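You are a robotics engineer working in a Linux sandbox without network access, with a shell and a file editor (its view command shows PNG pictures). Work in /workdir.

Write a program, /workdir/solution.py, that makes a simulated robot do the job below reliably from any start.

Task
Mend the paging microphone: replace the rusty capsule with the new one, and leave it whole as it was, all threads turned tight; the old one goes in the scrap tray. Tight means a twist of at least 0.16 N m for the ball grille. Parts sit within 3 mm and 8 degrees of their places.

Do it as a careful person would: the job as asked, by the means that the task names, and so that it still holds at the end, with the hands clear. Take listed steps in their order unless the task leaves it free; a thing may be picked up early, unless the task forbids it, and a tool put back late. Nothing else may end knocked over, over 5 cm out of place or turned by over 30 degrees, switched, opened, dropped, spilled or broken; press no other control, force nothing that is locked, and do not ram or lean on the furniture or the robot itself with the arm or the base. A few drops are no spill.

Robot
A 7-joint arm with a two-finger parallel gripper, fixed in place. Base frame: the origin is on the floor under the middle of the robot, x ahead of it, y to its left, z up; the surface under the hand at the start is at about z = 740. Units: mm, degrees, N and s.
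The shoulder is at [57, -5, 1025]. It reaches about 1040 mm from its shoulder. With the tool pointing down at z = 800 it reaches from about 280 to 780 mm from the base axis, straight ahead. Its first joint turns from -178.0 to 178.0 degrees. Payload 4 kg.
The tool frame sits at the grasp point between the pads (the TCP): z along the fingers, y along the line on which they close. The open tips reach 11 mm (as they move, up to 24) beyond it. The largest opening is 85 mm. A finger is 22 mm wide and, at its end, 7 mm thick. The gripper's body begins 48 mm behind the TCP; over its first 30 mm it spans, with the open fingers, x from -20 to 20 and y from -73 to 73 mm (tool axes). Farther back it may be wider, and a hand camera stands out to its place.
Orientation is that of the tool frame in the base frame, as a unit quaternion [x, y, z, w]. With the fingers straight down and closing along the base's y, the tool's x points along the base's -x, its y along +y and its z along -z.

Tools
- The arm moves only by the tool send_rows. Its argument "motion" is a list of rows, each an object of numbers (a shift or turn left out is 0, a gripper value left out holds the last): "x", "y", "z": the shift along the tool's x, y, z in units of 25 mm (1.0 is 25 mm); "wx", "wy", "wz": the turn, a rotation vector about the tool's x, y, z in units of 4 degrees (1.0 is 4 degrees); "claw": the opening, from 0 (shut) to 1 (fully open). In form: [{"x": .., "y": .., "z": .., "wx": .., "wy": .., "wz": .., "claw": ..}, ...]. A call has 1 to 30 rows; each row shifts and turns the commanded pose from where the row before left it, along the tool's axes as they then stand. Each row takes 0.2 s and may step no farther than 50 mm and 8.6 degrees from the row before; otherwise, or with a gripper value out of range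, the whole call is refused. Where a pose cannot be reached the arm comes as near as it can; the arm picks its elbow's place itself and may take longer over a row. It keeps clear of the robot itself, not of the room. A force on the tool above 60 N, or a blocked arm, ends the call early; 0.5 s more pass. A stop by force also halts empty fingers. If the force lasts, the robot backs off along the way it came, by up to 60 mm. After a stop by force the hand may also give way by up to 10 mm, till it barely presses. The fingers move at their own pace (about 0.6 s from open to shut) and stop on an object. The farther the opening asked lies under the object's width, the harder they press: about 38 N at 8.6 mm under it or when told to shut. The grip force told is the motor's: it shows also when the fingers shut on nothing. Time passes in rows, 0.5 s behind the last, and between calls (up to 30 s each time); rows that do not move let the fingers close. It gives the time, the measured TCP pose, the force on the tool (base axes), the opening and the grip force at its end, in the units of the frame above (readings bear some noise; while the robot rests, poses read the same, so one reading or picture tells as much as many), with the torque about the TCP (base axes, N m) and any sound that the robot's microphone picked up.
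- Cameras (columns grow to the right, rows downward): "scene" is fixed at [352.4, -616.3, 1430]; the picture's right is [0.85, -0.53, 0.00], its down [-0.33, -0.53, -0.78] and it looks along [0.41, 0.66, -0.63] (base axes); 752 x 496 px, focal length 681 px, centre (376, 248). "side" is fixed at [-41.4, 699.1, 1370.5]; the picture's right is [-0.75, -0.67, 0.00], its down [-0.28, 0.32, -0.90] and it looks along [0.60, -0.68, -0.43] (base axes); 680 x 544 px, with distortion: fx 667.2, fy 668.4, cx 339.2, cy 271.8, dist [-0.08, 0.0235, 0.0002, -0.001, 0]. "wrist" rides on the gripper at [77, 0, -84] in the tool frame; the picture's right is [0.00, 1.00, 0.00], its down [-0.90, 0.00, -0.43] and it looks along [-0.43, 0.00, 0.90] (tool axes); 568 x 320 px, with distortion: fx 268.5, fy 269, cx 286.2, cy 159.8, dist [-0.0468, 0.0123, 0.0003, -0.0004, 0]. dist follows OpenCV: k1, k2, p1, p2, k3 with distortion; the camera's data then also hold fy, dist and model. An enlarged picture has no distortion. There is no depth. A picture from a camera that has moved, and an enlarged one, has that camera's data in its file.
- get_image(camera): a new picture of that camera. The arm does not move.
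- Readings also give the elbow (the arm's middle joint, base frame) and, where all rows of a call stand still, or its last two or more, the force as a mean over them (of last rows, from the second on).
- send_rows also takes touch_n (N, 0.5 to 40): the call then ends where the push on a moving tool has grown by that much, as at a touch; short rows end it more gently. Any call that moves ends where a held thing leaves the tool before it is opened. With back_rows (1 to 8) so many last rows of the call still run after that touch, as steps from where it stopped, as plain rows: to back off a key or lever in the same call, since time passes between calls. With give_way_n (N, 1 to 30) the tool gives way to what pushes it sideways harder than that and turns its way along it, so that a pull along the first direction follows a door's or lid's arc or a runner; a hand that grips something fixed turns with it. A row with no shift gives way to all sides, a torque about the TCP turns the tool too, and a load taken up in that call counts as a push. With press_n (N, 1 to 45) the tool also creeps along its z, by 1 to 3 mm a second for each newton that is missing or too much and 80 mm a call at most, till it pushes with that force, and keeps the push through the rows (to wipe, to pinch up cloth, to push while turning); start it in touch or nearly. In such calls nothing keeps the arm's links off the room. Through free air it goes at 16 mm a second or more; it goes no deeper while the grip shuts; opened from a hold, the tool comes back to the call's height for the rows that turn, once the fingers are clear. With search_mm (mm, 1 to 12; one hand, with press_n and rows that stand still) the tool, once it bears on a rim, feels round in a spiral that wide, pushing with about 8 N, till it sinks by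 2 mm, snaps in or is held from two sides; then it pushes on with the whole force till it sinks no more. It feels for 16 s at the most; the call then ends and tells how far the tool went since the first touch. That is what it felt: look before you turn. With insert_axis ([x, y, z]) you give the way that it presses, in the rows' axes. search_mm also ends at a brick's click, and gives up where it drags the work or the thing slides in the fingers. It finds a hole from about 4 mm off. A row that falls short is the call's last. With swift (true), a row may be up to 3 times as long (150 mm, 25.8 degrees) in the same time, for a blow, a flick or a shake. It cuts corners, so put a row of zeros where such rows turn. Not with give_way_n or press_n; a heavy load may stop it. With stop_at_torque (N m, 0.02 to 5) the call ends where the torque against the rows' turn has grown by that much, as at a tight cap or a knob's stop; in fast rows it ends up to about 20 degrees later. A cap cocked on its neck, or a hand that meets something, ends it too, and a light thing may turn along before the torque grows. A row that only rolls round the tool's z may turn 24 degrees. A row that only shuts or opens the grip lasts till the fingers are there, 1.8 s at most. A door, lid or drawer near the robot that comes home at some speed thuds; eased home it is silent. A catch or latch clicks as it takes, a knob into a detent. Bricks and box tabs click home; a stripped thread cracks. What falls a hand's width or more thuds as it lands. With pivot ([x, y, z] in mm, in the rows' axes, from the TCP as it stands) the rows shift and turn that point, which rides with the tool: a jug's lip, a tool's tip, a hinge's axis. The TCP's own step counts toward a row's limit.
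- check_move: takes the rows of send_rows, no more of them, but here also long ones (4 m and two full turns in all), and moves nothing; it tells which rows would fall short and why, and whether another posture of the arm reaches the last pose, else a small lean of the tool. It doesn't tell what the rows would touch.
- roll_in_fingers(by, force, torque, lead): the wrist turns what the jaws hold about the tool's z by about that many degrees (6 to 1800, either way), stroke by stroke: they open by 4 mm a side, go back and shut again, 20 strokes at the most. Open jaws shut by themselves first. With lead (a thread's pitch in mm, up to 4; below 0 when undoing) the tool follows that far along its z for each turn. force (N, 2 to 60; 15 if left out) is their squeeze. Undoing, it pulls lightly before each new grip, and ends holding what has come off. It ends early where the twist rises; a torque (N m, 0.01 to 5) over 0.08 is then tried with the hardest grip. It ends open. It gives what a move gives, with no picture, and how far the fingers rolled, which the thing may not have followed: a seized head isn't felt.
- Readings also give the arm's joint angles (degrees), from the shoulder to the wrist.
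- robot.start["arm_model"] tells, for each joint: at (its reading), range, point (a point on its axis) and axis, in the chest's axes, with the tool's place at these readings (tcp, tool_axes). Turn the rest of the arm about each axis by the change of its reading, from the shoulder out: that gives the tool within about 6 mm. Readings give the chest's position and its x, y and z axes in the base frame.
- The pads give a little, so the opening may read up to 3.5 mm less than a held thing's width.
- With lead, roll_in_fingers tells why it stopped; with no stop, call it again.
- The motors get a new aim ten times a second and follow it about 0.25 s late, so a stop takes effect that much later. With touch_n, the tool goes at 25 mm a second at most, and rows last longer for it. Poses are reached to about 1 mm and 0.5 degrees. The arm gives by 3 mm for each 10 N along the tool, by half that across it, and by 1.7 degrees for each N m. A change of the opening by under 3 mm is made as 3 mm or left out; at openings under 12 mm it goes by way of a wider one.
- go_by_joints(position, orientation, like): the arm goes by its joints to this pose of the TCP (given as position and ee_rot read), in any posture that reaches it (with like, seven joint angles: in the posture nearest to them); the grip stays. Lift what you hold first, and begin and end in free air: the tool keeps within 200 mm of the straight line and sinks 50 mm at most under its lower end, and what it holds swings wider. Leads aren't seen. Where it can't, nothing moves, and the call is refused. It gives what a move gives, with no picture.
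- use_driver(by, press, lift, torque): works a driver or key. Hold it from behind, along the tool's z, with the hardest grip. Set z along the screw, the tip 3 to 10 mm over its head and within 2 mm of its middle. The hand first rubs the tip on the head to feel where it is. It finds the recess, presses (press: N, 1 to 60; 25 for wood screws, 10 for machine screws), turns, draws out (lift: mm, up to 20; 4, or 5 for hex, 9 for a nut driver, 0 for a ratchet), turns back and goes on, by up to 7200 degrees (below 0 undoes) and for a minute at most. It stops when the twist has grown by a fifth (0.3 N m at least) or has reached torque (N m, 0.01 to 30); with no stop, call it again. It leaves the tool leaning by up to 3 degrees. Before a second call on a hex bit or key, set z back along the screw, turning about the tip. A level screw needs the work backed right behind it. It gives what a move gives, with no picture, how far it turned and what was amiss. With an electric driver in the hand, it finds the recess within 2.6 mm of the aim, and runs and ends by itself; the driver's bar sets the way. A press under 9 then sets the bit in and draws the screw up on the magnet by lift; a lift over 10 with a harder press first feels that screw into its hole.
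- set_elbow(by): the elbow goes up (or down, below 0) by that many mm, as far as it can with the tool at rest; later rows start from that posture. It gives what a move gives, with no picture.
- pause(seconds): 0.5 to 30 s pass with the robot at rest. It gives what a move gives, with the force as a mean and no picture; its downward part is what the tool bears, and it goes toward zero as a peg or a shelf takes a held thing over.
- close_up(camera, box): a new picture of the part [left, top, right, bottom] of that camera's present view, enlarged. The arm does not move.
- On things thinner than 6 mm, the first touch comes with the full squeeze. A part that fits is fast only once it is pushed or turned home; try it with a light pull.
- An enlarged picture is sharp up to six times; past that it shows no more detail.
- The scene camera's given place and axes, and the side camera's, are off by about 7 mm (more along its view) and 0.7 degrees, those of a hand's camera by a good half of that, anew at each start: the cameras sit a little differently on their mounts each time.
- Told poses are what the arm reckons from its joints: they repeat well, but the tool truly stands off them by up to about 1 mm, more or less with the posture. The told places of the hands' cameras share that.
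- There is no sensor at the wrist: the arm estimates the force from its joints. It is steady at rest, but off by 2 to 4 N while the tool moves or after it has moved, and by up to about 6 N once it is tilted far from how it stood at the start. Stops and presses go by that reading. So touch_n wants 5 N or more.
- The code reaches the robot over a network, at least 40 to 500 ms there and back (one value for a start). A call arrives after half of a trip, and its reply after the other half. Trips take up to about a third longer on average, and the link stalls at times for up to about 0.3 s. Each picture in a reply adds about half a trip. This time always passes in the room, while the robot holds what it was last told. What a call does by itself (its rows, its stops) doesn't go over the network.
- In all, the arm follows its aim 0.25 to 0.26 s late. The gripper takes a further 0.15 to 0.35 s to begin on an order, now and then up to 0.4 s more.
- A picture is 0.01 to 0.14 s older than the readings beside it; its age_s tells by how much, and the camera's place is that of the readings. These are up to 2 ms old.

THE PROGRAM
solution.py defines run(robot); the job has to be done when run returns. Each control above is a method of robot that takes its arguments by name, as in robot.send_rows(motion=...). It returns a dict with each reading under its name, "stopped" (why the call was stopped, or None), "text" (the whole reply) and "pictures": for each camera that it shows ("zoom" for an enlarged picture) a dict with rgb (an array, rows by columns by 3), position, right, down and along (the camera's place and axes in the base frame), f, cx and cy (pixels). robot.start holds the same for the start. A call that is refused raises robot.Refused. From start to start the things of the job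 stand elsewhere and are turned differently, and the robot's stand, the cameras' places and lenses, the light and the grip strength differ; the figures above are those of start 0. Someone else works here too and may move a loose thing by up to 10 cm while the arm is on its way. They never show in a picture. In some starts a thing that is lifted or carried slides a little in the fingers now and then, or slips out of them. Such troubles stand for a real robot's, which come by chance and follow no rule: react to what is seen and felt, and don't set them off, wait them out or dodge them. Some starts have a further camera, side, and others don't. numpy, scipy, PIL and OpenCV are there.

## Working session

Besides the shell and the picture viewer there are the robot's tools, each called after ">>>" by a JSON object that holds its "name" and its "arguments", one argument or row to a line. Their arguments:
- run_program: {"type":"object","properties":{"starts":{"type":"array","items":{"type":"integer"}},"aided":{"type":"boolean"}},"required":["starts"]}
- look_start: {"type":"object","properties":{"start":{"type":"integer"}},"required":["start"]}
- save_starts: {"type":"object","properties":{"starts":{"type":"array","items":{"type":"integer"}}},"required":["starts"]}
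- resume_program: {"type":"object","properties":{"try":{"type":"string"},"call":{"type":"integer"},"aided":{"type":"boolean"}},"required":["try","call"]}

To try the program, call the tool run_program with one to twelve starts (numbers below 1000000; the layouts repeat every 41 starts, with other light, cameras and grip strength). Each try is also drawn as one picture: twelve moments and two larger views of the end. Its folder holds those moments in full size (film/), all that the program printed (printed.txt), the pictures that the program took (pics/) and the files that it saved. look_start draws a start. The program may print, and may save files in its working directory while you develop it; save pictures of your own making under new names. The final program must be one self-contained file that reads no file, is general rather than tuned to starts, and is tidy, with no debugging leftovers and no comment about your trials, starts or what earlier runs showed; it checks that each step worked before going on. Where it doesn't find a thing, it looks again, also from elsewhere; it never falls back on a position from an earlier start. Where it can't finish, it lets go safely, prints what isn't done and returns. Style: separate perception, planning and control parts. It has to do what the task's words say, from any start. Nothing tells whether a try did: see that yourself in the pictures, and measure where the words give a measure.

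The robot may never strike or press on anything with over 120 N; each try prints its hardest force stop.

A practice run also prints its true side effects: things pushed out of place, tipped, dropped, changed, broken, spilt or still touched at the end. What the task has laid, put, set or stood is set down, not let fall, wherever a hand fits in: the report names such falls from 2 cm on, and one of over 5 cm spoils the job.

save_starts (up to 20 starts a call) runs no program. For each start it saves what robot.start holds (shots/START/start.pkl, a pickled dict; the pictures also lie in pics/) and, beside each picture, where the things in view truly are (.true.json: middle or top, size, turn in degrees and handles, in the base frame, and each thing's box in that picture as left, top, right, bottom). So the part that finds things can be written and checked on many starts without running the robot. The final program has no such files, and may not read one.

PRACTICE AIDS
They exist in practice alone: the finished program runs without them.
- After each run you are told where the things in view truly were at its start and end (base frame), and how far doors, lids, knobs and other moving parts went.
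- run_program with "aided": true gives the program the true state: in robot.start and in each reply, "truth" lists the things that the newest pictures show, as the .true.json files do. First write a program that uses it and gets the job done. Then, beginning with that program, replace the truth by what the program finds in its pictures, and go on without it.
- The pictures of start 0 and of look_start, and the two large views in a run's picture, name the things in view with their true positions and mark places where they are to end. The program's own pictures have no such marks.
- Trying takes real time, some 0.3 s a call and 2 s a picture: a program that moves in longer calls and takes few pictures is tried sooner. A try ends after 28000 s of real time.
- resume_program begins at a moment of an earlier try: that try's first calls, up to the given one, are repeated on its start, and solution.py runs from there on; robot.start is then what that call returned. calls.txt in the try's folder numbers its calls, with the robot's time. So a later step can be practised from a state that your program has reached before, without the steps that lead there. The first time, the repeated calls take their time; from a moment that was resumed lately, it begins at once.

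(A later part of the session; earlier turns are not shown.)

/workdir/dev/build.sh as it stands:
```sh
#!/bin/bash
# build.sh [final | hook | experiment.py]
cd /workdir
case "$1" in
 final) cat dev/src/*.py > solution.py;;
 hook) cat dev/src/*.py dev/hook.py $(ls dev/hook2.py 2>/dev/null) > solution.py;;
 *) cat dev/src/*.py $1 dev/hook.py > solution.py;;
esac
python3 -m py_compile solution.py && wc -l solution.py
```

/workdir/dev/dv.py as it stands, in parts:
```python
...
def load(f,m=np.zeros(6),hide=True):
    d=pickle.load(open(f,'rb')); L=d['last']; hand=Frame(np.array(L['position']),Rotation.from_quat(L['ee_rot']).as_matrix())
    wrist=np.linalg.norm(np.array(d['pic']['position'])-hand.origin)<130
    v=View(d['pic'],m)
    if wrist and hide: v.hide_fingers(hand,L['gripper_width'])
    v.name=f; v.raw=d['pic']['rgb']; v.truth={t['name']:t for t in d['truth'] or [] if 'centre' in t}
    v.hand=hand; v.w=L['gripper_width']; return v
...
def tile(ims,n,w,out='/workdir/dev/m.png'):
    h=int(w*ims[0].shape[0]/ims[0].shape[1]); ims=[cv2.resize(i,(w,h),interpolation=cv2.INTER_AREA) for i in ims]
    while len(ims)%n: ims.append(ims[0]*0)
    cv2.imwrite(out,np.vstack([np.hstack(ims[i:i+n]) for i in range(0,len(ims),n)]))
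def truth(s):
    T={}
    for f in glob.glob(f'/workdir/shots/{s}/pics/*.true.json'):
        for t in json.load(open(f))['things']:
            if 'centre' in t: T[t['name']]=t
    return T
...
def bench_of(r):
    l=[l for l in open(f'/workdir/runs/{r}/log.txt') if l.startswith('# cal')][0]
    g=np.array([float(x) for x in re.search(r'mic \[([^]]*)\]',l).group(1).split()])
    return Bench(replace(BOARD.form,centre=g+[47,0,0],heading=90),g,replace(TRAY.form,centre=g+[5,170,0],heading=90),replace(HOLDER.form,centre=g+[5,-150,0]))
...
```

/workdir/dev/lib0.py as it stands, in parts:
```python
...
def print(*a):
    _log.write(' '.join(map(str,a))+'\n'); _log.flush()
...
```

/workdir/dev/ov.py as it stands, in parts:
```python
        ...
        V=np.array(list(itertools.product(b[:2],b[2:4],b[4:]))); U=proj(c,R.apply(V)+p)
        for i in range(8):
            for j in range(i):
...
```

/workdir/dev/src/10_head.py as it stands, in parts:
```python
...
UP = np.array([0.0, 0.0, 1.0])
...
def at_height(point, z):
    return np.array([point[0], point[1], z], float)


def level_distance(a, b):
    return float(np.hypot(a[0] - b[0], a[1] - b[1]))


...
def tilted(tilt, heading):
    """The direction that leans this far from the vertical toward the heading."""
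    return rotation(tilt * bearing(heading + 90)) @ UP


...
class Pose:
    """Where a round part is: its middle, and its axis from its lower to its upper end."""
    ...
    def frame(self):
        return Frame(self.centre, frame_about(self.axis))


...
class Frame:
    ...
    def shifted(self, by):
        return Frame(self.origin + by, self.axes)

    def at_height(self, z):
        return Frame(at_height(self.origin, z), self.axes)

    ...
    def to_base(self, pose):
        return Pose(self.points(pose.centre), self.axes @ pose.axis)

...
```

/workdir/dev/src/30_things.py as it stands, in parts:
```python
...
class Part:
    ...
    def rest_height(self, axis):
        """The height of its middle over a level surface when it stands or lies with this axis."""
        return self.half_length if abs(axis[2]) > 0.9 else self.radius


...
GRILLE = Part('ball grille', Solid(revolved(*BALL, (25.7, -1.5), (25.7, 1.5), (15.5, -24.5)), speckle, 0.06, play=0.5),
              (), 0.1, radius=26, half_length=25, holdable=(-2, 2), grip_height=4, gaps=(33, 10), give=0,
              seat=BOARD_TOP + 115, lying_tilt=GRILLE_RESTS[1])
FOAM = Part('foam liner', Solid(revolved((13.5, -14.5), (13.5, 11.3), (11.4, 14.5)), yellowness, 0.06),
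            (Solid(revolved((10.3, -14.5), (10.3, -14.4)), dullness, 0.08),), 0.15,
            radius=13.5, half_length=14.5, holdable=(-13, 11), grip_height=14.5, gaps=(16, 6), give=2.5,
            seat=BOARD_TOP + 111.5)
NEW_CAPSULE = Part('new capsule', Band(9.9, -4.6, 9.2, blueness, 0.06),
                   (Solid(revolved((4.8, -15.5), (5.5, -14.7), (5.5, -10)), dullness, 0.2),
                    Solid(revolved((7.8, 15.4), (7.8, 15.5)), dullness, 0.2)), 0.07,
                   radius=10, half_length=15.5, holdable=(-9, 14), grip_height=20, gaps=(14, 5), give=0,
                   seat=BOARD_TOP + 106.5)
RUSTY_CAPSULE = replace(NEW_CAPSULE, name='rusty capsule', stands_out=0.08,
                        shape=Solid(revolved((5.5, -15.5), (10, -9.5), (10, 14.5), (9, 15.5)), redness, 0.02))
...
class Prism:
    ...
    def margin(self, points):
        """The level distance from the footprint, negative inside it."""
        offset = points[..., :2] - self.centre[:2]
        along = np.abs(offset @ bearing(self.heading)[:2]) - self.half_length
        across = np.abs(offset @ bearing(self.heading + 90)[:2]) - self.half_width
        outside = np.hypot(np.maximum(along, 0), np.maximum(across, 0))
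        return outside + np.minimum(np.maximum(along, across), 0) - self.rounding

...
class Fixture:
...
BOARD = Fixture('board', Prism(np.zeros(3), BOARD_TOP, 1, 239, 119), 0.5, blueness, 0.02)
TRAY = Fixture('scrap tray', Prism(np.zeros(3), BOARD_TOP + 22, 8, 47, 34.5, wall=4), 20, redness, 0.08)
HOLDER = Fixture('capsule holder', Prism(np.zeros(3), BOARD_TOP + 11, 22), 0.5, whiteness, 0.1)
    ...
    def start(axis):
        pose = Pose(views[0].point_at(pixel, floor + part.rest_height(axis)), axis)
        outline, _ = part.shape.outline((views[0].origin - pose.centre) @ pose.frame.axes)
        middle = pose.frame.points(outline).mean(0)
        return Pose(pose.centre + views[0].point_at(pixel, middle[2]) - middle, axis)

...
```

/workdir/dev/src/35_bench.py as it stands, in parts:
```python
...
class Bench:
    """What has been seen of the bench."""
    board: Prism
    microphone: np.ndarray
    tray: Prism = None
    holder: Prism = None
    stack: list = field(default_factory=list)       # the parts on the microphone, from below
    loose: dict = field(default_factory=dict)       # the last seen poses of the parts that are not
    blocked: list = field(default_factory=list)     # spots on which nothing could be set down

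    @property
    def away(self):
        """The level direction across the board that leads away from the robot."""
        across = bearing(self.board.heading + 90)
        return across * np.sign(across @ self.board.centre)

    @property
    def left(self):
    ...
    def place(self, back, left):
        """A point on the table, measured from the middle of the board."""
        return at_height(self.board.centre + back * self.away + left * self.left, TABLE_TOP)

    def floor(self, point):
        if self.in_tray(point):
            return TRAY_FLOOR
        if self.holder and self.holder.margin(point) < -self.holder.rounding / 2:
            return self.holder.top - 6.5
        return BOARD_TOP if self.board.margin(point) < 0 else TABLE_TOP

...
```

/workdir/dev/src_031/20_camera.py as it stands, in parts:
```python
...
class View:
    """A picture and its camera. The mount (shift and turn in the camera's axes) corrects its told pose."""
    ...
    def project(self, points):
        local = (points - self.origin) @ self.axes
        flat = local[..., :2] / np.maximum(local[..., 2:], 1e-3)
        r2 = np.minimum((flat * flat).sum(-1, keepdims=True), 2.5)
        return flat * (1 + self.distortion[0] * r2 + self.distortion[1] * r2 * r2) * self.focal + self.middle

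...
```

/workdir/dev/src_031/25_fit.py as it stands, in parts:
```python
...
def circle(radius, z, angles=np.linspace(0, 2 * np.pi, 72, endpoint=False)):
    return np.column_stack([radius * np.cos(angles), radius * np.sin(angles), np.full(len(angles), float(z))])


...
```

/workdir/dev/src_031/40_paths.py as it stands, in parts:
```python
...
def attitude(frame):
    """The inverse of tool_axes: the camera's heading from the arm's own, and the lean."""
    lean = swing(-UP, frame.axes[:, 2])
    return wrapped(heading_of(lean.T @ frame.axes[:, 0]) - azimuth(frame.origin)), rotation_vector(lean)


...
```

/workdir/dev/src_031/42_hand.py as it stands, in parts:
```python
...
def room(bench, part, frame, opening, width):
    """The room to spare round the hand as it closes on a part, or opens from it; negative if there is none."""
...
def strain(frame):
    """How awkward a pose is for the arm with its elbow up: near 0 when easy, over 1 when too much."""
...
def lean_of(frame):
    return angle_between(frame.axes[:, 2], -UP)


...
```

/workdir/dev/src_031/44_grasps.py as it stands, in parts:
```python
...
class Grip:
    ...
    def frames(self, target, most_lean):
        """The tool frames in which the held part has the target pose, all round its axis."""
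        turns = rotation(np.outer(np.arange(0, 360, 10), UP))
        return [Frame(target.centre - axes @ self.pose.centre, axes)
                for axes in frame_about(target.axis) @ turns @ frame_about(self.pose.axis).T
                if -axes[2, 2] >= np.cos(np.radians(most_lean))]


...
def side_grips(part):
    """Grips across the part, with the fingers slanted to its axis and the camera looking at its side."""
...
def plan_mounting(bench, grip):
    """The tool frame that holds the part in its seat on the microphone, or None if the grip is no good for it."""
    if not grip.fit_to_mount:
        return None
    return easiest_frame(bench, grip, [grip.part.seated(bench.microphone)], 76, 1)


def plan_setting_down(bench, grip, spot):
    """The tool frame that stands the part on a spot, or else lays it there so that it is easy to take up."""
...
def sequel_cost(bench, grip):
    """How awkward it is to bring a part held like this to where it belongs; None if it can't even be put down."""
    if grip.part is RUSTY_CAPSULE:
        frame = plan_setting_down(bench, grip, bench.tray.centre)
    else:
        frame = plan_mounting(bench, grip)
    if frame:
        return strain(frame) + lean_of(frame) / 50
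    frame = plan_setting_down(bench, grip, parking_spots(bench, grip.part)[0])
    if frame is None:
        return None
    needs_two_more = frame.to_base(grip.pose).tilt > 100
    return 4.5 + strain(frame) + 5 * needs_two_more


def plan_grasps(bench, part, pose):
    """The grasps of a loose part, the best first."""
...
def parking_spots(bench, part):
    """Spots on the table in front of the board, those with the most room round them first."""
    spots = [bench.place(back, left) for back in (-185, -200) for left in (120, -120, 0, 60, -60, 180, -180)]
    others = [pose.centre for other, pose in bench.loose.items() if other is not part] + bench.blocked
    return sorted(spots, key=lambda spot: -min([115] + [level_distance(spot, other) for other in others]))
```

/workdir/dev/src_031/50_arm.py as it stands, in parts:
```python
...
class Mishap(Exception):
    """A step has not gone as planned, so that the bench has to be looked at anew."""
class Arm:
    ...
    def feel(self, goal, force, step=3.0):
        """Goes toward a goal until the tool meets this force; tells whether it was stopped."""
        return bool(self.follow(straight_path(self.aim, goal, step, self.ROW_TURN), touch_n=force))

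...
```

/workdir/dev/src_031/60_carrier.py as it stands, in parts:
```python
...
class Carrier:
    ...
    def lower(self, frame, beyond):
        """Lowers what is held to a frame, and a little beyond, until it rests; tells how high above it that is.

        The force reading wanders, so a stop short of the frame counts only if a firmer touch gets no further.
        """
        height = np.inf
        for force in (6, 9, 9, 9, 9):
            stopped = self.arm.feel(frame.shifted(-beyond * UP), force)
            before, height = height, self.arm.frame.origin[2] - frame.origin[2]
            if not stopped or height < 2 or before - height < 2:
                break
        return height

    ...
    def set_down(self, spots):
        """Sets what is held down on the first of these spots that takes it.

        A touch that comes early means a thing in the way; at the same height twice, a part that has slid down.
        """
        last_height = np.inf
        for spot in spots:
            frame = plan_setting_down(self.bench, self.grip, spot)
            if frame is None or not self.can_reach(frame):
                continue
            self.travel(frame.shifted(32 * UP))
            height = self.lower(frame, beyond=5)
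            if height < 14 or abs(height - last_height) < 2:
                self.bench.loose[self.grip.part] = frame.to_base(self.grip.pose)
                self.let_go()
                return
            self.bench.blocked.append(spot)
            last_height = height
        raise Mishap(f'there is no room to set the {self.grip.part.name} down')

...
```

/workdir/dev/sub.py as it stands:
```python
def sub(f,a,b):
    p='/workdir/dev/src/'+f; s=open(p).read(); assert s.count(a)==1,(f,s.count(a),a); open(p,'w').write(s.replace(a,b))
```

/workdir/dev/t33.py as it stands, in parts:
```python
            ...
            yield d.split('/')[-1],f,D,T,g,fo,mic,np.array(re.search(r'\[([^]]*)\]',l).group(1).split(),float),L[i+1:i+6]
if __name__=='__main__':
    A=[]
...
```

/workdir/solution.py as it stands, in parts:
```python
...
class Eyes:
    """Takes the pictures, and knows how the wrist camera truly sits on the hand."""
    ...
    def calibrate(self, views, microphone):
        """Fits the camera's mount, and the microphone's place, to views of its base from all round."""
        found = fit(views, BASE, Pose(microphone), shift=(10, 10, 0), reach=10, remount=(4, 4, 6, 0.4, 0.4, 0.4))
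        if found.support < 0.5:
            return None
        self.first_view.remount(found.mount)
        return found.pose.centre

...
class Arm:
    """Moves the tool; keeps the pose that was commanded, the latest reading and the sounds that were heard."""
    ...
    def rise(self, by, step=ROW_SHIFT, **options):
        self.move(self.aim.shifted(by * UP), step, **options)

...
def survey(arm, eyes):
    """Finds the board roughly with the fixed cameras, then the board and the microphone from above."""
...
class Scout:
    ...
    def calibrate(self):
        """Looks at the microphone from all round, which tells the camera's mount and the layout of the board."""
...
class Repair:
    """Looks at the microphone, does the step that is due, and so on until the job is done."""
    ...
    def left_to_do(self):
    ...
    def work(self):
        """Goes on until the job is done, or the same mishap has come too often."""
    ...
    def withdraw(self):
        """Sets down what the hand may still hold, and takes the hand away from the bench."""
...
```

```bash
cd /workdir; cat > dev/t36.py <<'E'
exec(open('/workdir/dev/dv.py').read())
b=bench_of('038_start163'); b.stack=[]
b.loose={GRILLE:Pose(at_height(b.place(-185,120),764.5)),FOAM:Pose(at_height(b.place(-185,-120),754.5))}
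part=NEW_CAPSULE
for ax in (-UP, tilted(180,0)):
  pose=Pose(np.array([548.3,-169.8,755.5]),ax)
  for g in plan_grasps(b,part,pose)[:4]:
    a=g.grip.pose.axis
    print(f"sl{np.degrees(np.arccos(-a[2])):.0f} le{lean_of(g.frame):.0f} tw{attitude(g.frame)[0]:.0f} c{g.cost:.1f} strain{strain(g.frame):.2f} w{g.grip.weakness:.2f}")
grip=[g for g in side_grips(part) if abs(g.pose.axis[2]-.707)<.01][6]
for f in grip.frames(pose,52):
    if strain(f)<3: print(f'{attitude(f)[0]:.0f} s{strain(f):.1f} r{room(b,part,f,34,20):.0f}',end=' | ')
E
python3 dev/t36.py; sed -n 250,300p runs/038_start163/log.txt | sed 's/ q \[[^]]*\]//' | grep -v " pic " | cut -c1-170 | head -24
```

```text
sl180 le0 tw-21 c10.9 strain0.01 w1.00
sl180 le0 tw-31 c10.9 strain0.01 w1.00
sl180 le0 tw-41 c10.9 strain0.01 w1.00
sl180 le0 tw59 c10.9 strain0.02 w1.00
sl180 le0 tw-21 c10.9 strain0.01 w1.00
sl180 le0 tw-31 c10.9 strain0.01 w1.00
sl180 le0 tw-41 c10.9 strain0.01 w1.00
sl180 le0 tw59 c10.9 strain0.02 w1.00
131 s1.7 r13 | 121 s1.0 r12 | 111 s0.7 r12 | 101 s0.6 r12 | 91 s0.5 r13 | 81 s0.5 r17 | 71 s0.6 r15 | 61 s0.8 r13 | 51 s1.2 r18 | 40 s2.2 r30 | -42 s2.0 r-4 | -52 s1.1 r-8 | -63 s0.7 r-8 | -73 s0.6 r-8 | -83 s0.5 r-8 | -93 s0.5 r-8 | -103 s0.6 r-4 | -113 s0.7 r-8 | -123 s1.1 r-8 | -132 s1.8 r-4 |   [200] n2  t 374.3 p [530.3, -111.6, 868.5] tw-55 le0 F [-0.5, 1.2, 2.0] Tz -0.02 w 12.0 0.1 
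  [202] n15  t 378.8 p [528.3, -109.3, 868.7] tw55 le0 F [-0.6, 0.9, 0.6] Tz 0.01 w 12.0 0.2 
# examine new capsule [ 573.4 -134.   759. ] -> [524.9 -98.8 755.5] tilt180 h0 err[0.9 0.2 0.5] ttilt180
# plan 12 sl180 le0 tw72 ro0.00 op34 c11.1 strain0.06
  [204] check_move every row is in reach
  [205] n1 claw34.0  t 384.6 p [528.2, -109.1, 868.5] tw55 le0 F [-0.61, 0.85, 0.62] Tz 0.01 w 34.0 0.1 
  [206] n3  t 386.1 p [525.0, -98.9, 836.1] tw72 le0 F [-0.8, 0.8, 0.8] Tz 0.03 w 34.0 0.1 
  [207] n1  t 387.2 p [524.5, -98.4, 820.3] tw72 le0 F [-1.5, 2.1, 3.3] Tz 0.05 w 34.0 0.0 
# again new capsule [524.8 -98.4 755.5] tilt180 h0 err[0.8 0.6 0.5] ttilt180 d [-0.1  0.3  0. ]
  [209] n9 {'touch_n': 8} t 390.5 p [524.8, -97.9, 775.2] tw72 le0 F [-1.9, 0.8, 1.2] Tz 0.02 w 34.0 0.2 
  [210] n1 claw0.0  t 392.1 p [524.9, -97.9, 775.5] tw72 le0 F [-1.93, 0.82, 1.32] Tz 0.01 w 19.5 33.8 
  [211] n5  t 394.0 p [524.6, -98.3, 820.5] tw72 le0 F [-1.2, 1.6, -0.3] Tz 0.0 w 19.5 34.1 
  [212] check_move every row is in reach
  [213] n2  t 395.7 p [525.1, -98.5, 847.0] tw72 le0 F [-1.2, 2.2, 1.1] Tz -0.11 w 19.5 33.8 
  [214] n11  t 398.8 p [548.7, -170.4, 846.4] tw-0 le0 F [0.1, 0.5, 1.8] Tz -0.04 w 19.5 33.8 
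  [215] n2  t 400.1 p [549.2, -170.0, 807.5] tw-1 le0 F [-1.2, 0.5, 2.3] Tz 0.03 w 19.5 33.5 
# inhand new capsule [-0.5  0.  20. ] [0. 0. 1.] slide [-0.6  0.5  0.5] tilt 180 180
  [217] n13 {'touch_n': 6} t 404.5 p [549.1, -170.5, 775.5] tw-1 le0 F [-1.0, -0.2, 2.3] Tz 0.03 w 19.5 33.8 ST 13: touch; the commanded pose now lies on
# lower 0.0
  [218] n1 claw31.5  t 405.8 p [549.2, -170.5, 775.5] tw-1 le0 F [-0.96, -0.26, 2.2] Tz 0.02 w 31.5 0.0 
  [219] n2  t 407.1 p [548.9, -169.7, 821.1] tw-1 le0 F [-0.3, 0.3, 2.3] Tz 0.02 w 31.5 0.2 
  [220] n3  t 408.6 p [549.2, -169.5, 885.4] tw-1 le0 F [-1.2, 2.0, 0.9] Tz -0.04 w 31.5 0.1 
  [221] n7  t 410.9 p [685.4, -170.1, 938.2] tw-55 le0 F [-1.1, -0.4, 1.2] Tz -0.03 w 31.5 0.1 
# mic [ 685.5 -169.   749. ] [ 685. -170.  797.] -90.0
```

```bash
cd /workdir; cat >> dev/t36.py <<'E'
print()
for grip in [g for g in side_grips(part) if abs(g.pose.axis[2]-.707)<.01][::3]:
    print(grip.pose.centre,round(grip.weakness,2),sequel_cost(b,grip),[plan_setting_down(b,grip,s) is not None for s in parking_spots(b,part)])
print([s[:2].round().tolist() for s in parking_spots(b,part)])
E
python3 dev/t36.py | tail -9
```

```text
131 s1.7 r13 | 121 s1.0 r12 | 111 s0.7 r12 | 101 s0.6 r12 | 91 s0.5 r13 | 81 s0.5 r17 | 71 s0.6 r15 | 61 s0.8 r13 | 51 s1.2 r18 | 40 s2.2 r30 | -42 s2.0 r-4 | -52 s1.1 r-8 | -63 s0.7 r-8 | -73 s0.6 r-8 | -83 s0.5 r-8 | -93 s0.5 r-8 | -103 s0.6 r-4 | -113 s0.7 r-8 | -123 s1.1 r-8 | -132 s1.8 r-4 | 
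[ 5.41  0.   23.44] 1.25 None [False, False, True, True, True, True, True, True, True, True, False, False, False, False]
[11.77  0.   17.07] 1.25 None [False, False, True, True, True, True, True, True, True, True, False, False, False, False]
[ 1.87  0.   24.14] 1.08 None [False, False, True, False, True, True, True, True, True, True, False, False, False, False]
[ 8.23  0.   17.78] 0.83 None [False, False, True, True, True, True, True, True, True, True, False, False, False, False]
[14.6   0.   11.42] 1.0 None [False, False, True, True, True, True, True, True, True, True, False, False, False, False]
[ 4.7   0.   18.49] 0.62 None [False, False, True, True, True, True, True, True, True, True, False, False, False, False]
[11.06  0.   12.12] 0.68 None [False, False, True, True, True, True, True, True, True, True, False, False, False, False]
[[548.0, -170.0], [532.0, -170.0], [532.0, -110.0], [532.0, -230.0], [532.0, 10.0], [532.0, -350.0], [548.0, -110.0], [548.0, -230.0], [548.0, 10.0], [548.0, -350.0], [532.0, -50.0], [532.0, -290.0], [548.0, -50.0], [548.0, -290.0]]
```

```bash
cd /workdir; nproc; cat > dev/t37.py <<'E'
import os; os.environ['OMP_NUM_THREADS']='1'; os.environ['OPENBLAS_NUM_THREADS']='1'
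exec(open('/workdir/dev/dv.py').read())
import time
from multiprocessing import Pool
def bench_at(x,y):
    g=np.array([x,y,749.])
    return Bench(replace(BOARD.form,centre=g+[47,0,0],heading=90),g,replace(TRAY.form,centre=g+[5,170,0],heading=90),replace(HOLDER.form,centre=g+[5,-150,0]))
P={'c':NEW_CAPSULE,'f':FOAM,'g':GRILLE,'r':RUSTY_CAPSULE}
def chain(a):
    x,y,k,tilt,h,where=a; part=P[k]; b=bench_at(x,y)
    b.stack={'c':[],'r':[],'f':[NEW_CAPSULE],'g':[NEW_CAPSULE,FOAM]}[k]
    if k!='g': b.loose[GRILLE]=Pose(at_height(b.place(-185,120),765))
    if k in 'cr': b.loose[FOAM]=Pose(at_height(b.place(-185,-120),754.5))
    spot=b.place(*where); ax=tilted(tilt,h)
    pose=Pose(at_height(spot,b.floor(spot)+part.rest_height(ax)),ax); out=[]; T=0
    for i in range(6):
        b.loose[part]=pose; t=time.process_time(); G=plan_grasps(b,part,pose); T=max(T,time.process_time()-t)
        if not G: return a,out+['NOGRASP'],T
        g=replace(G[0].grip,leeway=2); b.loose.pop(part); out.append(f"{np.degrees(np.arccos(-g.pose.axis[2])):.0f}")
        if (plan_setting_down(b,g,b.tray.centre) if k=='r' else plan_mounting(b,g)): return a,out,T
        if k=='r': return a,out+['NOTRAY'],T
        f=next(filter(None,(plan_setting_down(b,g,s) for s in parking_spots(b,part))),None)
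        if f is None: return a,out+['NOPARK'],T
        pose=f.to_base(g.pose)
    return a,out+['LOOP'],T
if __name__=='__main__':
    A=[]
    for x,y in ((535,-70),(535,-270),(635,-170),(685,-120),(735,-70),(735,-270)):
        for k in sys.argv[1]:
            att=[(0,0),(180,0)]+[(90 if k!='g' else 108.7,h) for h in (0,90,180,270)]+([(142.5,h) for h in (0,90,180,270)] if k=='g' else [])
            A+=[(x,y,k,t,h,(-185,0)) for t,h in att]
    with Pool(os.cpu_count()) as p: R=p.map(chain,A,1)
    print(Counter((a[2],len(o),o[-1] if o[-1].isalpha() else 'ok') for a,o,T in R),'max plan s',round(max(r[2] for r in R),1))
    for a,o,T in R:
        if o[-1].isalpha() or len(o)>3+(a[2]=='g'): print(a[:5],o)
E
time python3 dev/t37.py cfgr
```

```text
2
Counter({('r', 1, 'ok'): 36, ('g', 3, 'ok'): 35, ('c', 1, 'ok'): 28, ('f', 1, 'ok'): 28, ('g', 2, 'ok'): 10, ('g', 7, 'LOOP'): 10, ('f', 2, 'ok'): 8, ('c', 7, 'LOOP'): 5, ('g', 1, 'ok'): 5, ('c', 2, 'ok'): 3}) max plan s 4.5
(535, -70, 'c', 180, 0) ['180', '180', '180', '180', '180', '180', 'LOOP']
(635, -170, 'c', 180, 0) ['180', '180', '180', '180', '180', '180', 'LOOP']
(685, -120, 'c', 180, 0) ['180', '180', '180', '180', '180', '180', 'LOOP']
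(735, -70, 'c', 180, 0) ['180', '180', '180', '180', '180', '180', 'LOOP']
(735, -270, 'c', 180, 0) ['180', '180', '180', '180', '180', '180', 'LOOP']
(735, -270, 'g', 0, 0) ['0', '0', '0', '0', '0', '0', 'LOOP']
(735, -270, 'g', 180, 0) ['135', '45', '0', '0', '0', '0', 'LOOP']
(735, -270, 'g', 108.7, 0) ['105', '45', '0', '0', '0', '0', 'LOOP']
(735, -270, 'g', 108.7, 90) ['45', '0', '0', '0', '0', '0', 'LOOP']
(735, -270, 'g', 108.7, 180) ['105', '45', '0', '0', '0', '0', 'LOOP']
(735, -270, 'g', 108.7, 270) ['105', '45', '0', '0', '0', '0', 'LOOP']
(735, -270, 'g', 142.5, 0) ['135', '45', '0', '0', '0', '0', 'LOOP']
(735, -270, 'g', 142.5, 90) ['135', '45', '0', '0', '0', '0', 'LOOP']
(735, -270, 'g', 142.5, 180) ['135', '45', '0', '0', '0', '0', 'LOOP']
(735, -270, 'g', 142.5, 270) ['135', '45', '0', '0', '0', '0', 'LOOP']
real	4m29.073s
user	8m52.344s
sys	0m0.149s
```

```bash
cd /workdir/dev; python3 - <<'E'
from sub import sub
sub('src/44_grasps.py','''    frame = plan_setting_down(bench, grip, parking_spots(bench, grip.part)[0])
    if frame is None:
''','''    frame = next(filter(None, (plan_setting_down(bench, grip, spot) for spot in parking_spots(bench, grip.part))), None)
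    if frame is None:
''')
E
cat sub.py; cd ..; sed -i "s/else plan_mounting(b,g)): return/else g.fit_to_mount if k=='g' else plan_mounting(b,g)): return/" dev/t37.py; time python3 dev/t37.py cfg
```

```text
def sub(f,a,b):
    p='/workdir/dev/src/'+f; s=open(p).read(); assert s.count(a)==1,(f,s.count(a),a); open(p,'w').write(s.replace(a,b))
Counter({('g', 3, 'ok'): 43, ('c', 1, 'ok'): 28, ('f', 1, 'ok'): 28, ('g', 2, 'ok'): 11, ('f', 2, 'ok'): 8, ('g', 1, 'ok'): 6, ('c', 7, 'LOOP'): 5, ('c', 2, 'ok'): 3}) max plan s 4.7
(535, -70, 'c', 180, 0) ['180', '180', '180', '180', '180', '180', 'LOOP']
(635, -170, 'c', 180, 0) ['180', '180', '180', '180', '180', '180', 'LOOP']
(685, -120, 'c', 180, 0) ['180', '180', '180', '180', '180', '180', 'LOOP']
(735, -70, 'c', 180, 0) ['180', '180', '180', '180', '180', '180', 'LOOP']
(735, -270, 'c', 180, 0) ['180', '180', '180', '180', '180', '180', 'LOOP']Traceback (most recent call last):
  File "<stdin>", line 2, in <module>
  File "/workdir/dev/sub.py", line 2, in sub
    p='/workdir/dev/src/'+f; s=open(p).read(); assert s.count(a)==1,(f,s.count(a),a); open(p,'w').write(s.replace(a,b))
                               ~~~~^^^
FileNotFoundError: [Errno 2] No such file or directory: '/workdir/dev/src/src/44_grasps.py'

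real	3m23.343s
user	6m42.716s
sys	0m0.121s
```

```bash
cd /workdir/dev; python3 - <<'E'
from sub import sub
sub('44_grasps.py','''    frame = plan_setting_down(bench, grip, parking_spots(bench, grip.part)[0])
    if frame is None:
''','''    frame = next(filter(None, (plan_setting_down(bench, grip, spot) for spot in parking_spots(bench, grip.part))), None)
    if frame is None:
''')
E
cd ..; time python3 dev/t37.py cf; grep -h "^# cal" runs/0{2,3}*/log.txt | sed 's/.*mic \[ *\([0-9]*\)[.0-9]* *\(-[0-9]*\).*/\1 \2/' | awk '{printf "%d,%d\n", ($1+25-35)/50, (-$2+25-20)/50}' | sort | uniq -c | awk '{split($2,a,","); printf "(%d,%d)x%d ", 35+50*a[1], -20-50*a[2], $1}'
```

```text
Counter({('c', 1, 'ok'): 28, ('f', 1, 'ok'): 28, ('f', 2, 'ok'): 8, ('c', 2, 'ok'): 5, ('c', 3, 'ok'): 2, ('c', 7, 'LOOP'): 1}) max plan s 23.3
(535, -70, 'c', 180, 0) ['135', '135', '135', '135', '135', '135', 'LOOP']
(535,-70)x5 (535,-170)x9 (535,-220)x2 (585,-70)x1 (585,-120)x6 (585,-170)x10 (585,-270)x11 (635,-70)x2 (635,-120)x5 (635,-170)x4 (635,-220)x7 (635,-270)x1 (685,-70)x6 (685,-120)x15 (685,-170)x6 (685,-220)x9 (735,-70)x3 
real	4m9.105s
user	8m8.994s
sys	0m0.088s
```

```bash
cd /workdir; python3 - <<'E'
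exec(open('/workdir/dev/dv.py').read())
S=sorted(int(s.split('/')[-1]) for s in glob.glob('shots/*')); print(S)
names=Counter()
for s in S: names.update(truth(s).keys())
print(names)
ims=[]
for s in S[:41:3][:12]:
    T=truth(s); g=np.array(T['ball grille']['centre'],float)
    d=pickle.load(open(f'shots/{s}/start.pkl','rb')); v=View(d['pictures']['scene'],np.zeros(6)); im=d['pictures']['scene']['rgb'][:,:,::-1].copy()
    for back in (-185,):
        for left in (0,120,-120,180,-180,240,-240):
            u=v.project(np.array([[g[0]+47+back,g[1]+left,740]]))[0]; cv2.circle(im,tuple(u.astype(int)),5,(0,0,255) if abs(left)<200 else (255,0,0),-1)
    ims.append(im)
tile(ims,4,400)
E
```

```text
[0, 1, 2, 3, 4, 5, 6, 7, 8, 9, 10, 11, 12, 13, 14, 15, 16, 17, 18, 19, 20, 21, 22, 23, 24, 25, 26, 27, 28, 29, 30, 31, 32, 33, 34, 35, 36, 37, 38, 39]
Counter({'new capsule': 40, 'ball grille': 40, 'scrap tray': 22, 'paging microphone': 17, 'microphone board': 8, 'capsule holder': 7})
```

View /workdir/dev/m.png

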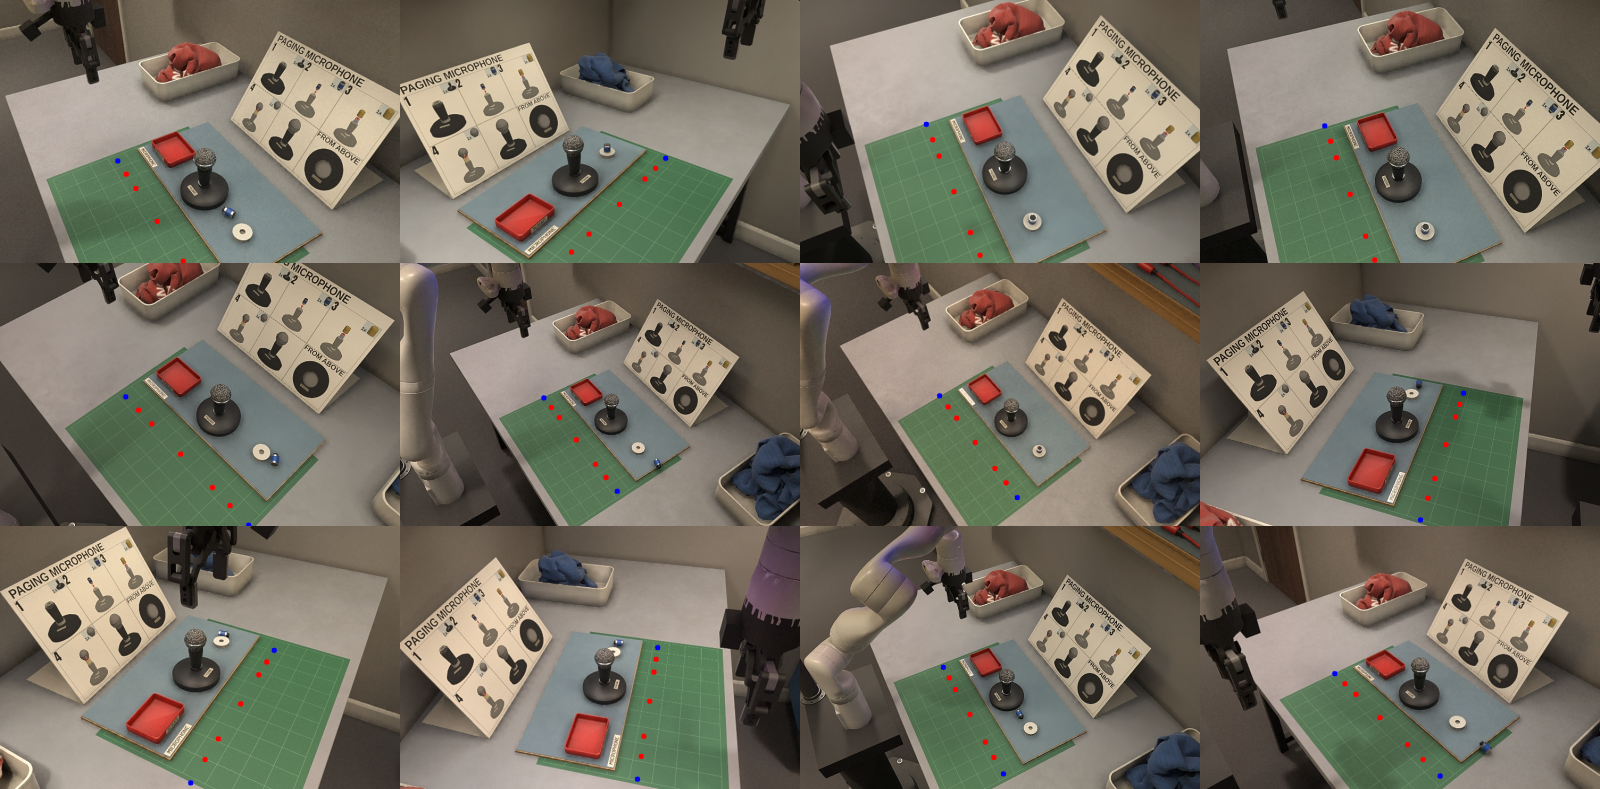

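```bash
cd /workdir; cat > dev/t38.py <<'E'
src=open('/workdir/dev/t37.py').read().split("if __name__")[0]
exec(src)
for W in (120,160):
    x,y=535,-70; part=NEW_CAPSULE; b=bench_at(x,y); b.stack=[]
    b.loose[GRILLE]=Pose(at_height(b.place(-185,W),765)); b.loose[FOAM]=Pose(at_height(b.place(-185,-W),754.5))
    pose=Pose(at_height(b.place(-185,0),755.5),-UP)
    for i in range(3):
        t=time.process_time(); G=plan_grasps(b,part,pose); g=replace(G[0].grip,leeway=2)
        print(W,pose.centre,pose.axis,[f"sl{np.degrees(np.arccos(-q.grip.pose.axis[2])):.0f} c{q.cost:.1f}" for q in G[:12:4]],round(time.process_time()-t,1))
        if plan_mounting(b,g): break
        f=next(filter(None,(plan_setting_down(b,g,s) for s in parking_spots(b,part))),None); pose=f.to_base(g.pose)
E
python3 dev/t38.py
```

```text
120 [397.  -70.  755.5] [-0. -0. -1.] ['sl135 c6.8', 'sl135 c7.0', 'sl135 c7.0'] 2.1
120 [382. -10. 750.] [-0.31  0.95  0.  ] ['sl135 c5.7', 'sl135 c5.8', 'sl135 c5.9'] 4.0
120 [382. -10. 750.] [-0.31  0.95  0.  ] ['sl135 c5.7', 'sl135 c5.8', 'sl135 c5.9'] 4.0
160 [397.  -70.  755.5] [-0. -0. -1.] ['sl135 c6.8', 'sl135 c6.9', 'sl135 c7.0'] 1.8
160 [382. -10. 750.] [-0.31  0.95  0.  ] ['sl75 c4.4', 'sl135 c5.7', 'sl135 c5.8'] 3.8
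```

```bash
cd /workdir/dev; python3 - <<'E'
from sub import sub
sub('44_grasps.py','''    """Spots on the table in front of the board, those with the most room round them first."""
    spots = [bench.place(back, left) for back in (-185, -200) for left in (120, -120, 0, 60, -60, 180, -180)]
    others = [pose.centre for other, pose in bench.loose.items() if other is not part] + bench.blocked
    return sorted(spots, key=lambda spot: -min([115] + [level_distance(spot, other) for other in others]))
''','''    """Spots on the table in front of the board, those with the most room round them first.

    A spot that has been used counts as cramped, so that a change of grip which was no use is next tried elsewhere.
    """
    def room_at(spot):
        return min([115] + [level_distance(spot, other) for other in others]
                   + [45 + level_distance(spot, used) for used in bench.used])

    others = [pose.centre for other, pose in bench.loose.items() if other is not part] + bench.blocked
    spots = [bench.place(back, left) for back in (-185, -200) for left in (120, -120, 0, 60, -60, 180, -180)]
    return sorted(spots, key=room_at, reverse=True)
''')
sub('35_bench.py','''    blocked: list = field(default_factory=list)     # spots on which nothing could be set down
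''','''    used: list = field(default_factory=list)        # spots on which something has been set down
    blocked: list = field(default_factory=list)     # spots on which nothing could be set down
''')
sub('60_carrier.py','''                self.bench.loose[self.grip.part] = frame.to_base(self.grip.pose)
''','''                self.bench.loose[self.grip.part] = frame.to_base(self.grip.pose)
                self.bench.used.append(spot)
''')
E
cd ..; python3 - <<'E'
s=open('dev/t37.py').read()
s=s.replace("        pose=f.to_base(g.pose)\n","        pose=f.to_base(g.pose); b.used.append(pose.centre)\n")
s=s.replace("    spot=b.place(*where);","    b.used=[b.place(-185,120),b.place(-185,-120)]\n    spot=b.place(*where);")
s=s.replace("range(6)","range(8)")
head=s.split("if __name__")[0]
open('dev/t37.py','w').write(s)
open('dev/t39.py','w').write(head+'''if __name__=='__main__':
    rng=np.random.default_rng(int(sys.argv[1])); A=[]
    M=[(535,-70),(535,-170),(535,-220),(585,-70),(585,-120),(585,-170),(585,-270),(635,-70),(635,-120),(635,-170),(635,-220),(635,-270),(685,-70),(685,-120),(685,-170),(685,-220),(735,-70)]
    while len(A)<int(sys.argv[2]):
        x,y=M[rng.integers(len(M))]; k=rng.choice(list('cccffg')); part=P[k]; b=bench_at(x,y)
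        w=(round(rng.uniform(-300,110)),round(rng.uniform(-300,300))); sp=b.place(*w)
        if abs(b.board.margin(sp))<part.radius+16 or min(float(o.margin(sp)) for o in (b.tray,b.holder))<part.radius+16 or level_distance(sp,b.microphone)<76+part.radius: continue
        if min(level_distance(sp,b.place(-185,l)) for l in (120,-120))<55 or np.hypot(*sp[:2])<330: continue
        t=rng.choice([180,90,90] if k!='g' else [180,108.7,108.7,142.5]); A.append((x,y,str(k),float(t),round(rng.uniform(0,360)),w))
    with Pool(2) as p: R=p.map(chain,A,1)
    print(sorted(Counter((a[2],len(o),o[-1] if o[-1].isalpha() else 'ok') for a,o,T in R).items()),'plan s max/median',round(max(r[2] for r in R),1),np.median([r[2] for r in R]).round(1))
    for a,o,T in R:
        if o[-1].isalpha() or len(o)>3: print(a,o)
''')
E
(python3 dev/t37.py c > dev/o37.txt 2>&1; python3 dev/t39.py 1 240 > dev/o39.txt 2>&1); cat dev/o37.txt dev/o39.txt
```

```text
Still running in the background as job /tmp/bash_jobs.1000/d5a01dad80ee (pid 11569).
```

```bash
cd /workdir; cat dev/o37.txt dev/o39.txt; cat /tmp/bash_jobs.1000/d5a01dad80ee/stderr
```

```text
Counter({('c', 1, 'ok'): 28, ('c', 2, 'ok'): 5, ('c', 3, 'ok'): 3}) max plan s 21.5
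[(('c', 1, 'ok'), 58), (('c', 2, 'ok'), 38), (('c', 3, 'ok'), 19), (('f', 1, 'ok'), 43), (('f', 2, 'ok'), 43), (('g', 2, 'ok'), 6), (('g', 3, 'ok'), 33)] plan s max/median 7.1 3.8
```

```bash
cd /workdir/dev; python3 - <<'E'
from sub import sub
sub('60_carrier.py','''            stopped = self.arm.feel(frame.shifted(-beyond * UP), force)
''','''            stopped = self.arm.feel(frame.shifted(-beyond * UP), force)
            if self.grip and self.arm.width < self.grip.part.radius:
                raise Mishap(f'the {self.grip.part.name} has slipped out of the fingers')
''')
E
cd ..; dev/build.sh hook; grep -n "examine new capsule" runs/038_start163/log.txt | sed -n 4,6p | cut -c1-120; grep -n "## STEP" runs/038_start163/log.txt | sed -n 7,8p; sed -n 283,286p runs/038_start163/log.txt | cut -c1-80; cat dev/sab.sh; ls dev/hook*; sed -n 1,60p dev/hook3.py | cut -c1-200
```

```text
1994 solution.py
255:# examine new capsule [ 573.4 -134.   759. ] -> [524.9 -98.8 755.5] tilt180 h0 err[0.9 0.2 0.5] ttilt180
292:# examine new capsule [ 548.3 -169.8  755.5] -> [ 549.  -169.8  755.5] tilt180 h0 err[1.  0.2 0.5] ttilt180
329:# examine new capsule [ 548.3 -169.8  755.5] -> [ 548.  -169.5  755.5] tilt180 h0 err[  1.   -0.5 -31.5] ttilt180
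247:## STEP fit_capsule [] ['pop'] t 367.7
286:## STEP fit_capsule [] ['pop'] t 416.1
# mic [ 685.5 -169.7  749. ] [ 685. -170.  797.] -90.0
  [226] pic wrist [219, 106, 334, 221]
# neck None None
## STEP fit_capsule [] ['pop'] t 416.1
#!/bin/bash
cd /workdir; dev/build.sh hook; sed "s/@DROPS@/$1/" dev/hook3.py >> solution.py; sed -i "s/s.cap=900/s.cap=${2:-1100}/" solution.py; python3 -m py_compile solution.py
dev/hook.py
dev/hook2.py
dev/hook3.py
# ---- saboteur ----
DROPS=@DROPS@
_S=dict(carry={},grip=None,moves=0,plan=None,C=None,rng=None)
_wrap(Carrier,'__init__',lambda s,r,*a: _S.update(C=s,rng=np.random.default_rng(int(abs(ROBOT.start['position'][0]*1000+ROBOT.start['joint angles'][0]*77)))))
_mv=Arm.move
def _move(self,goal,*a,**k):
    C=_S['C']; g=C and C.grip
    if g and g is not _S['grip']:
        _S['grip']=g; n=_S['carry'][g.part.name]=_S['carry'].get(g.part.name,0)+1; _S['moves']=0
        _S['plan']=int(_S['rng'].integers(1,4)) if n in DROPS.get(g.part.name.split()[0],()) else None
    if g:
        _S['moves']+=1
        if _S['moves']==_S['plan']:
            P=straight_path(self.aim,goal,10,5); self.follow(P[:max(1,int(_S['rng'].uniform(0.3,1)*len(P)))])
            z=self.frame.origin.copy(); self.grip(self.width+8); self.follow([self.aim]*3); _EYES[0].wide()
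            t=ROBOT.truth.get(g.part.name); log('!! DROPPED',g.part.name,z-C.bench.microphone,'->',t and (np.array(t['centre'])-C.bench.microphone,t['tilt']))
            raise Mishap('sabotage')
    return _mv(self,goal,*a,**k)
Arm.move=_move
_lw=Carrier.lower
def _lower(self,frame,beyond):
    g=self.grip; key=g and 'tip_'+g.part.name.split()[0]
    if DROPS.get(key) and level_distance(frame.origin,self.bench.microphone)>60:
        DROPS[key]-=1; rng=_S['rng']; a=self.arm
        lean=rotation(rng.uniform(42,50)*unit(a.aim.axes[:,1])*rng.choice([1,1,-1]))
        c=frame.to_base(g.pose).centre+rng.uniform(22,40)*UP; ax=lean@a.aim.axes
        a.follow(straight_path(a.aim,Frame(c+20*UP-ax@g.pose.centre,ax),25,7)); a.follow(straight_path(a.aim,Frame(c-ax@g.pose.centre,ax),25,7))
        a.grip(a.width+12); a.follow([a.aim]*8); a.follow(straight_path(a.aim,a.aim.shifted(60*UP),25,7)); _EYES[0].wide()
        t=ROBOT.truth.get(g.part.name); log('!! TIPPED',g.part.name,c-self.bench.microphone,'->',t and (np.array(t['centre'])-self.bench.microphone,t['tilt']))
        raise Mishap('sabotage')
    return _lw(self,frame,beyond)
Carrier.lower=_lower
```

```bash
cd /workdir; cat > dev/e18.py <<'E'
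def run(robot):
    arm = Arm(robot); eyes = Eyes(arm, robot.start['pictures'])
    arm.rise(100)
    b=survey(arm, eyes); b.stack[:]=[]
    r = Repair(arm, eyes, b); r.scout.calibrate(); r.scrapped=True
    b.loose[GRILLE]=Pose(at_height(b.place(-185,120),765)); b.loose[FOAM]=Pose(at_height(b.place(-185,-120),754.5))
    b.used+=[b.place(-185,120),b.place(-185,-120)]
    r.work(); r.withdraw(); print(r.left_to_do())
E
cat dev/src/*.py dev/e18.py dev/hook.py dev/hook2.py > solution.py; python3 -m py_compile solution.py
```

```text
(no output)
```

>>> {"name": "resume_program", "arguments": {
  "try": "038_start163",
  "call": 220,
  "aided": true
}}

```text
start 163: the program ran to its end; ended at 889 s after 233 calls; force stops 0; side effects: none; picture: runs/039_start163/film.png
truly, at the start (base frame, mm): new capsule middle [736.0, -394.0, 759.0], turned 131.0 degrees; ball grille middle [685.0, -170.0, 863.0], turned -90.0 degrees; scrap tray top [690.0, 0.0, 753.0], turned -90.0 degrees
truly, at the end (base frame, mm): new capsule middle [686.0, -169.0, 855.0], turned -81.0 degrees; ball grille middle [686.0, -169.0, 863.0], turned 27.0 degrees; rusty capsule middle [689.0, 1.0, 768.0], turned -75.0 degrees; scrap tray top [690.0, 0.0, 753.0], turned -90.0 degrees; paging microphone middle [686.0, -169.0, 797.0], turned -91.0 degrees; microphone board middle [730.0, -170.0, 744.0], turned -90.0 degrees; capsule holder middle [690.0, -320.0, 754.0], turned -90.0 degrees; scrap tray middle [690.0, 0.0, 760.0], turned -90.0 degrees
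Mishap: stopped in row 1: the held thing left the tool; the commanded pose is now the measured one
[]
```

```bash
cd /workdir; dev/lg.sh 039 | cut -c1-420; sed -i 's/s.cap=900/s.cap=1700/' dev/sab.sh; dev/build.sh hook
```

```text
== 039_start163 >capsule 
   # examine new capsule [620.6 -76.3 759. ] -> None 
   # examine new capsule [693.9 5.4 759. ] -> None (sl135 le45 tw81 ro0.00 op34) >capsule (sl60 le29 tw-71 ro0.00 op34) >press >foam >grille 
   !! MISHAP in find_microphone stopped in row 1: the held thing left the tool; the commanded pose is now the measured one >grille low4.0 T0.84 | mic  686. -169.  797. -91.0
1994 solution.py
```

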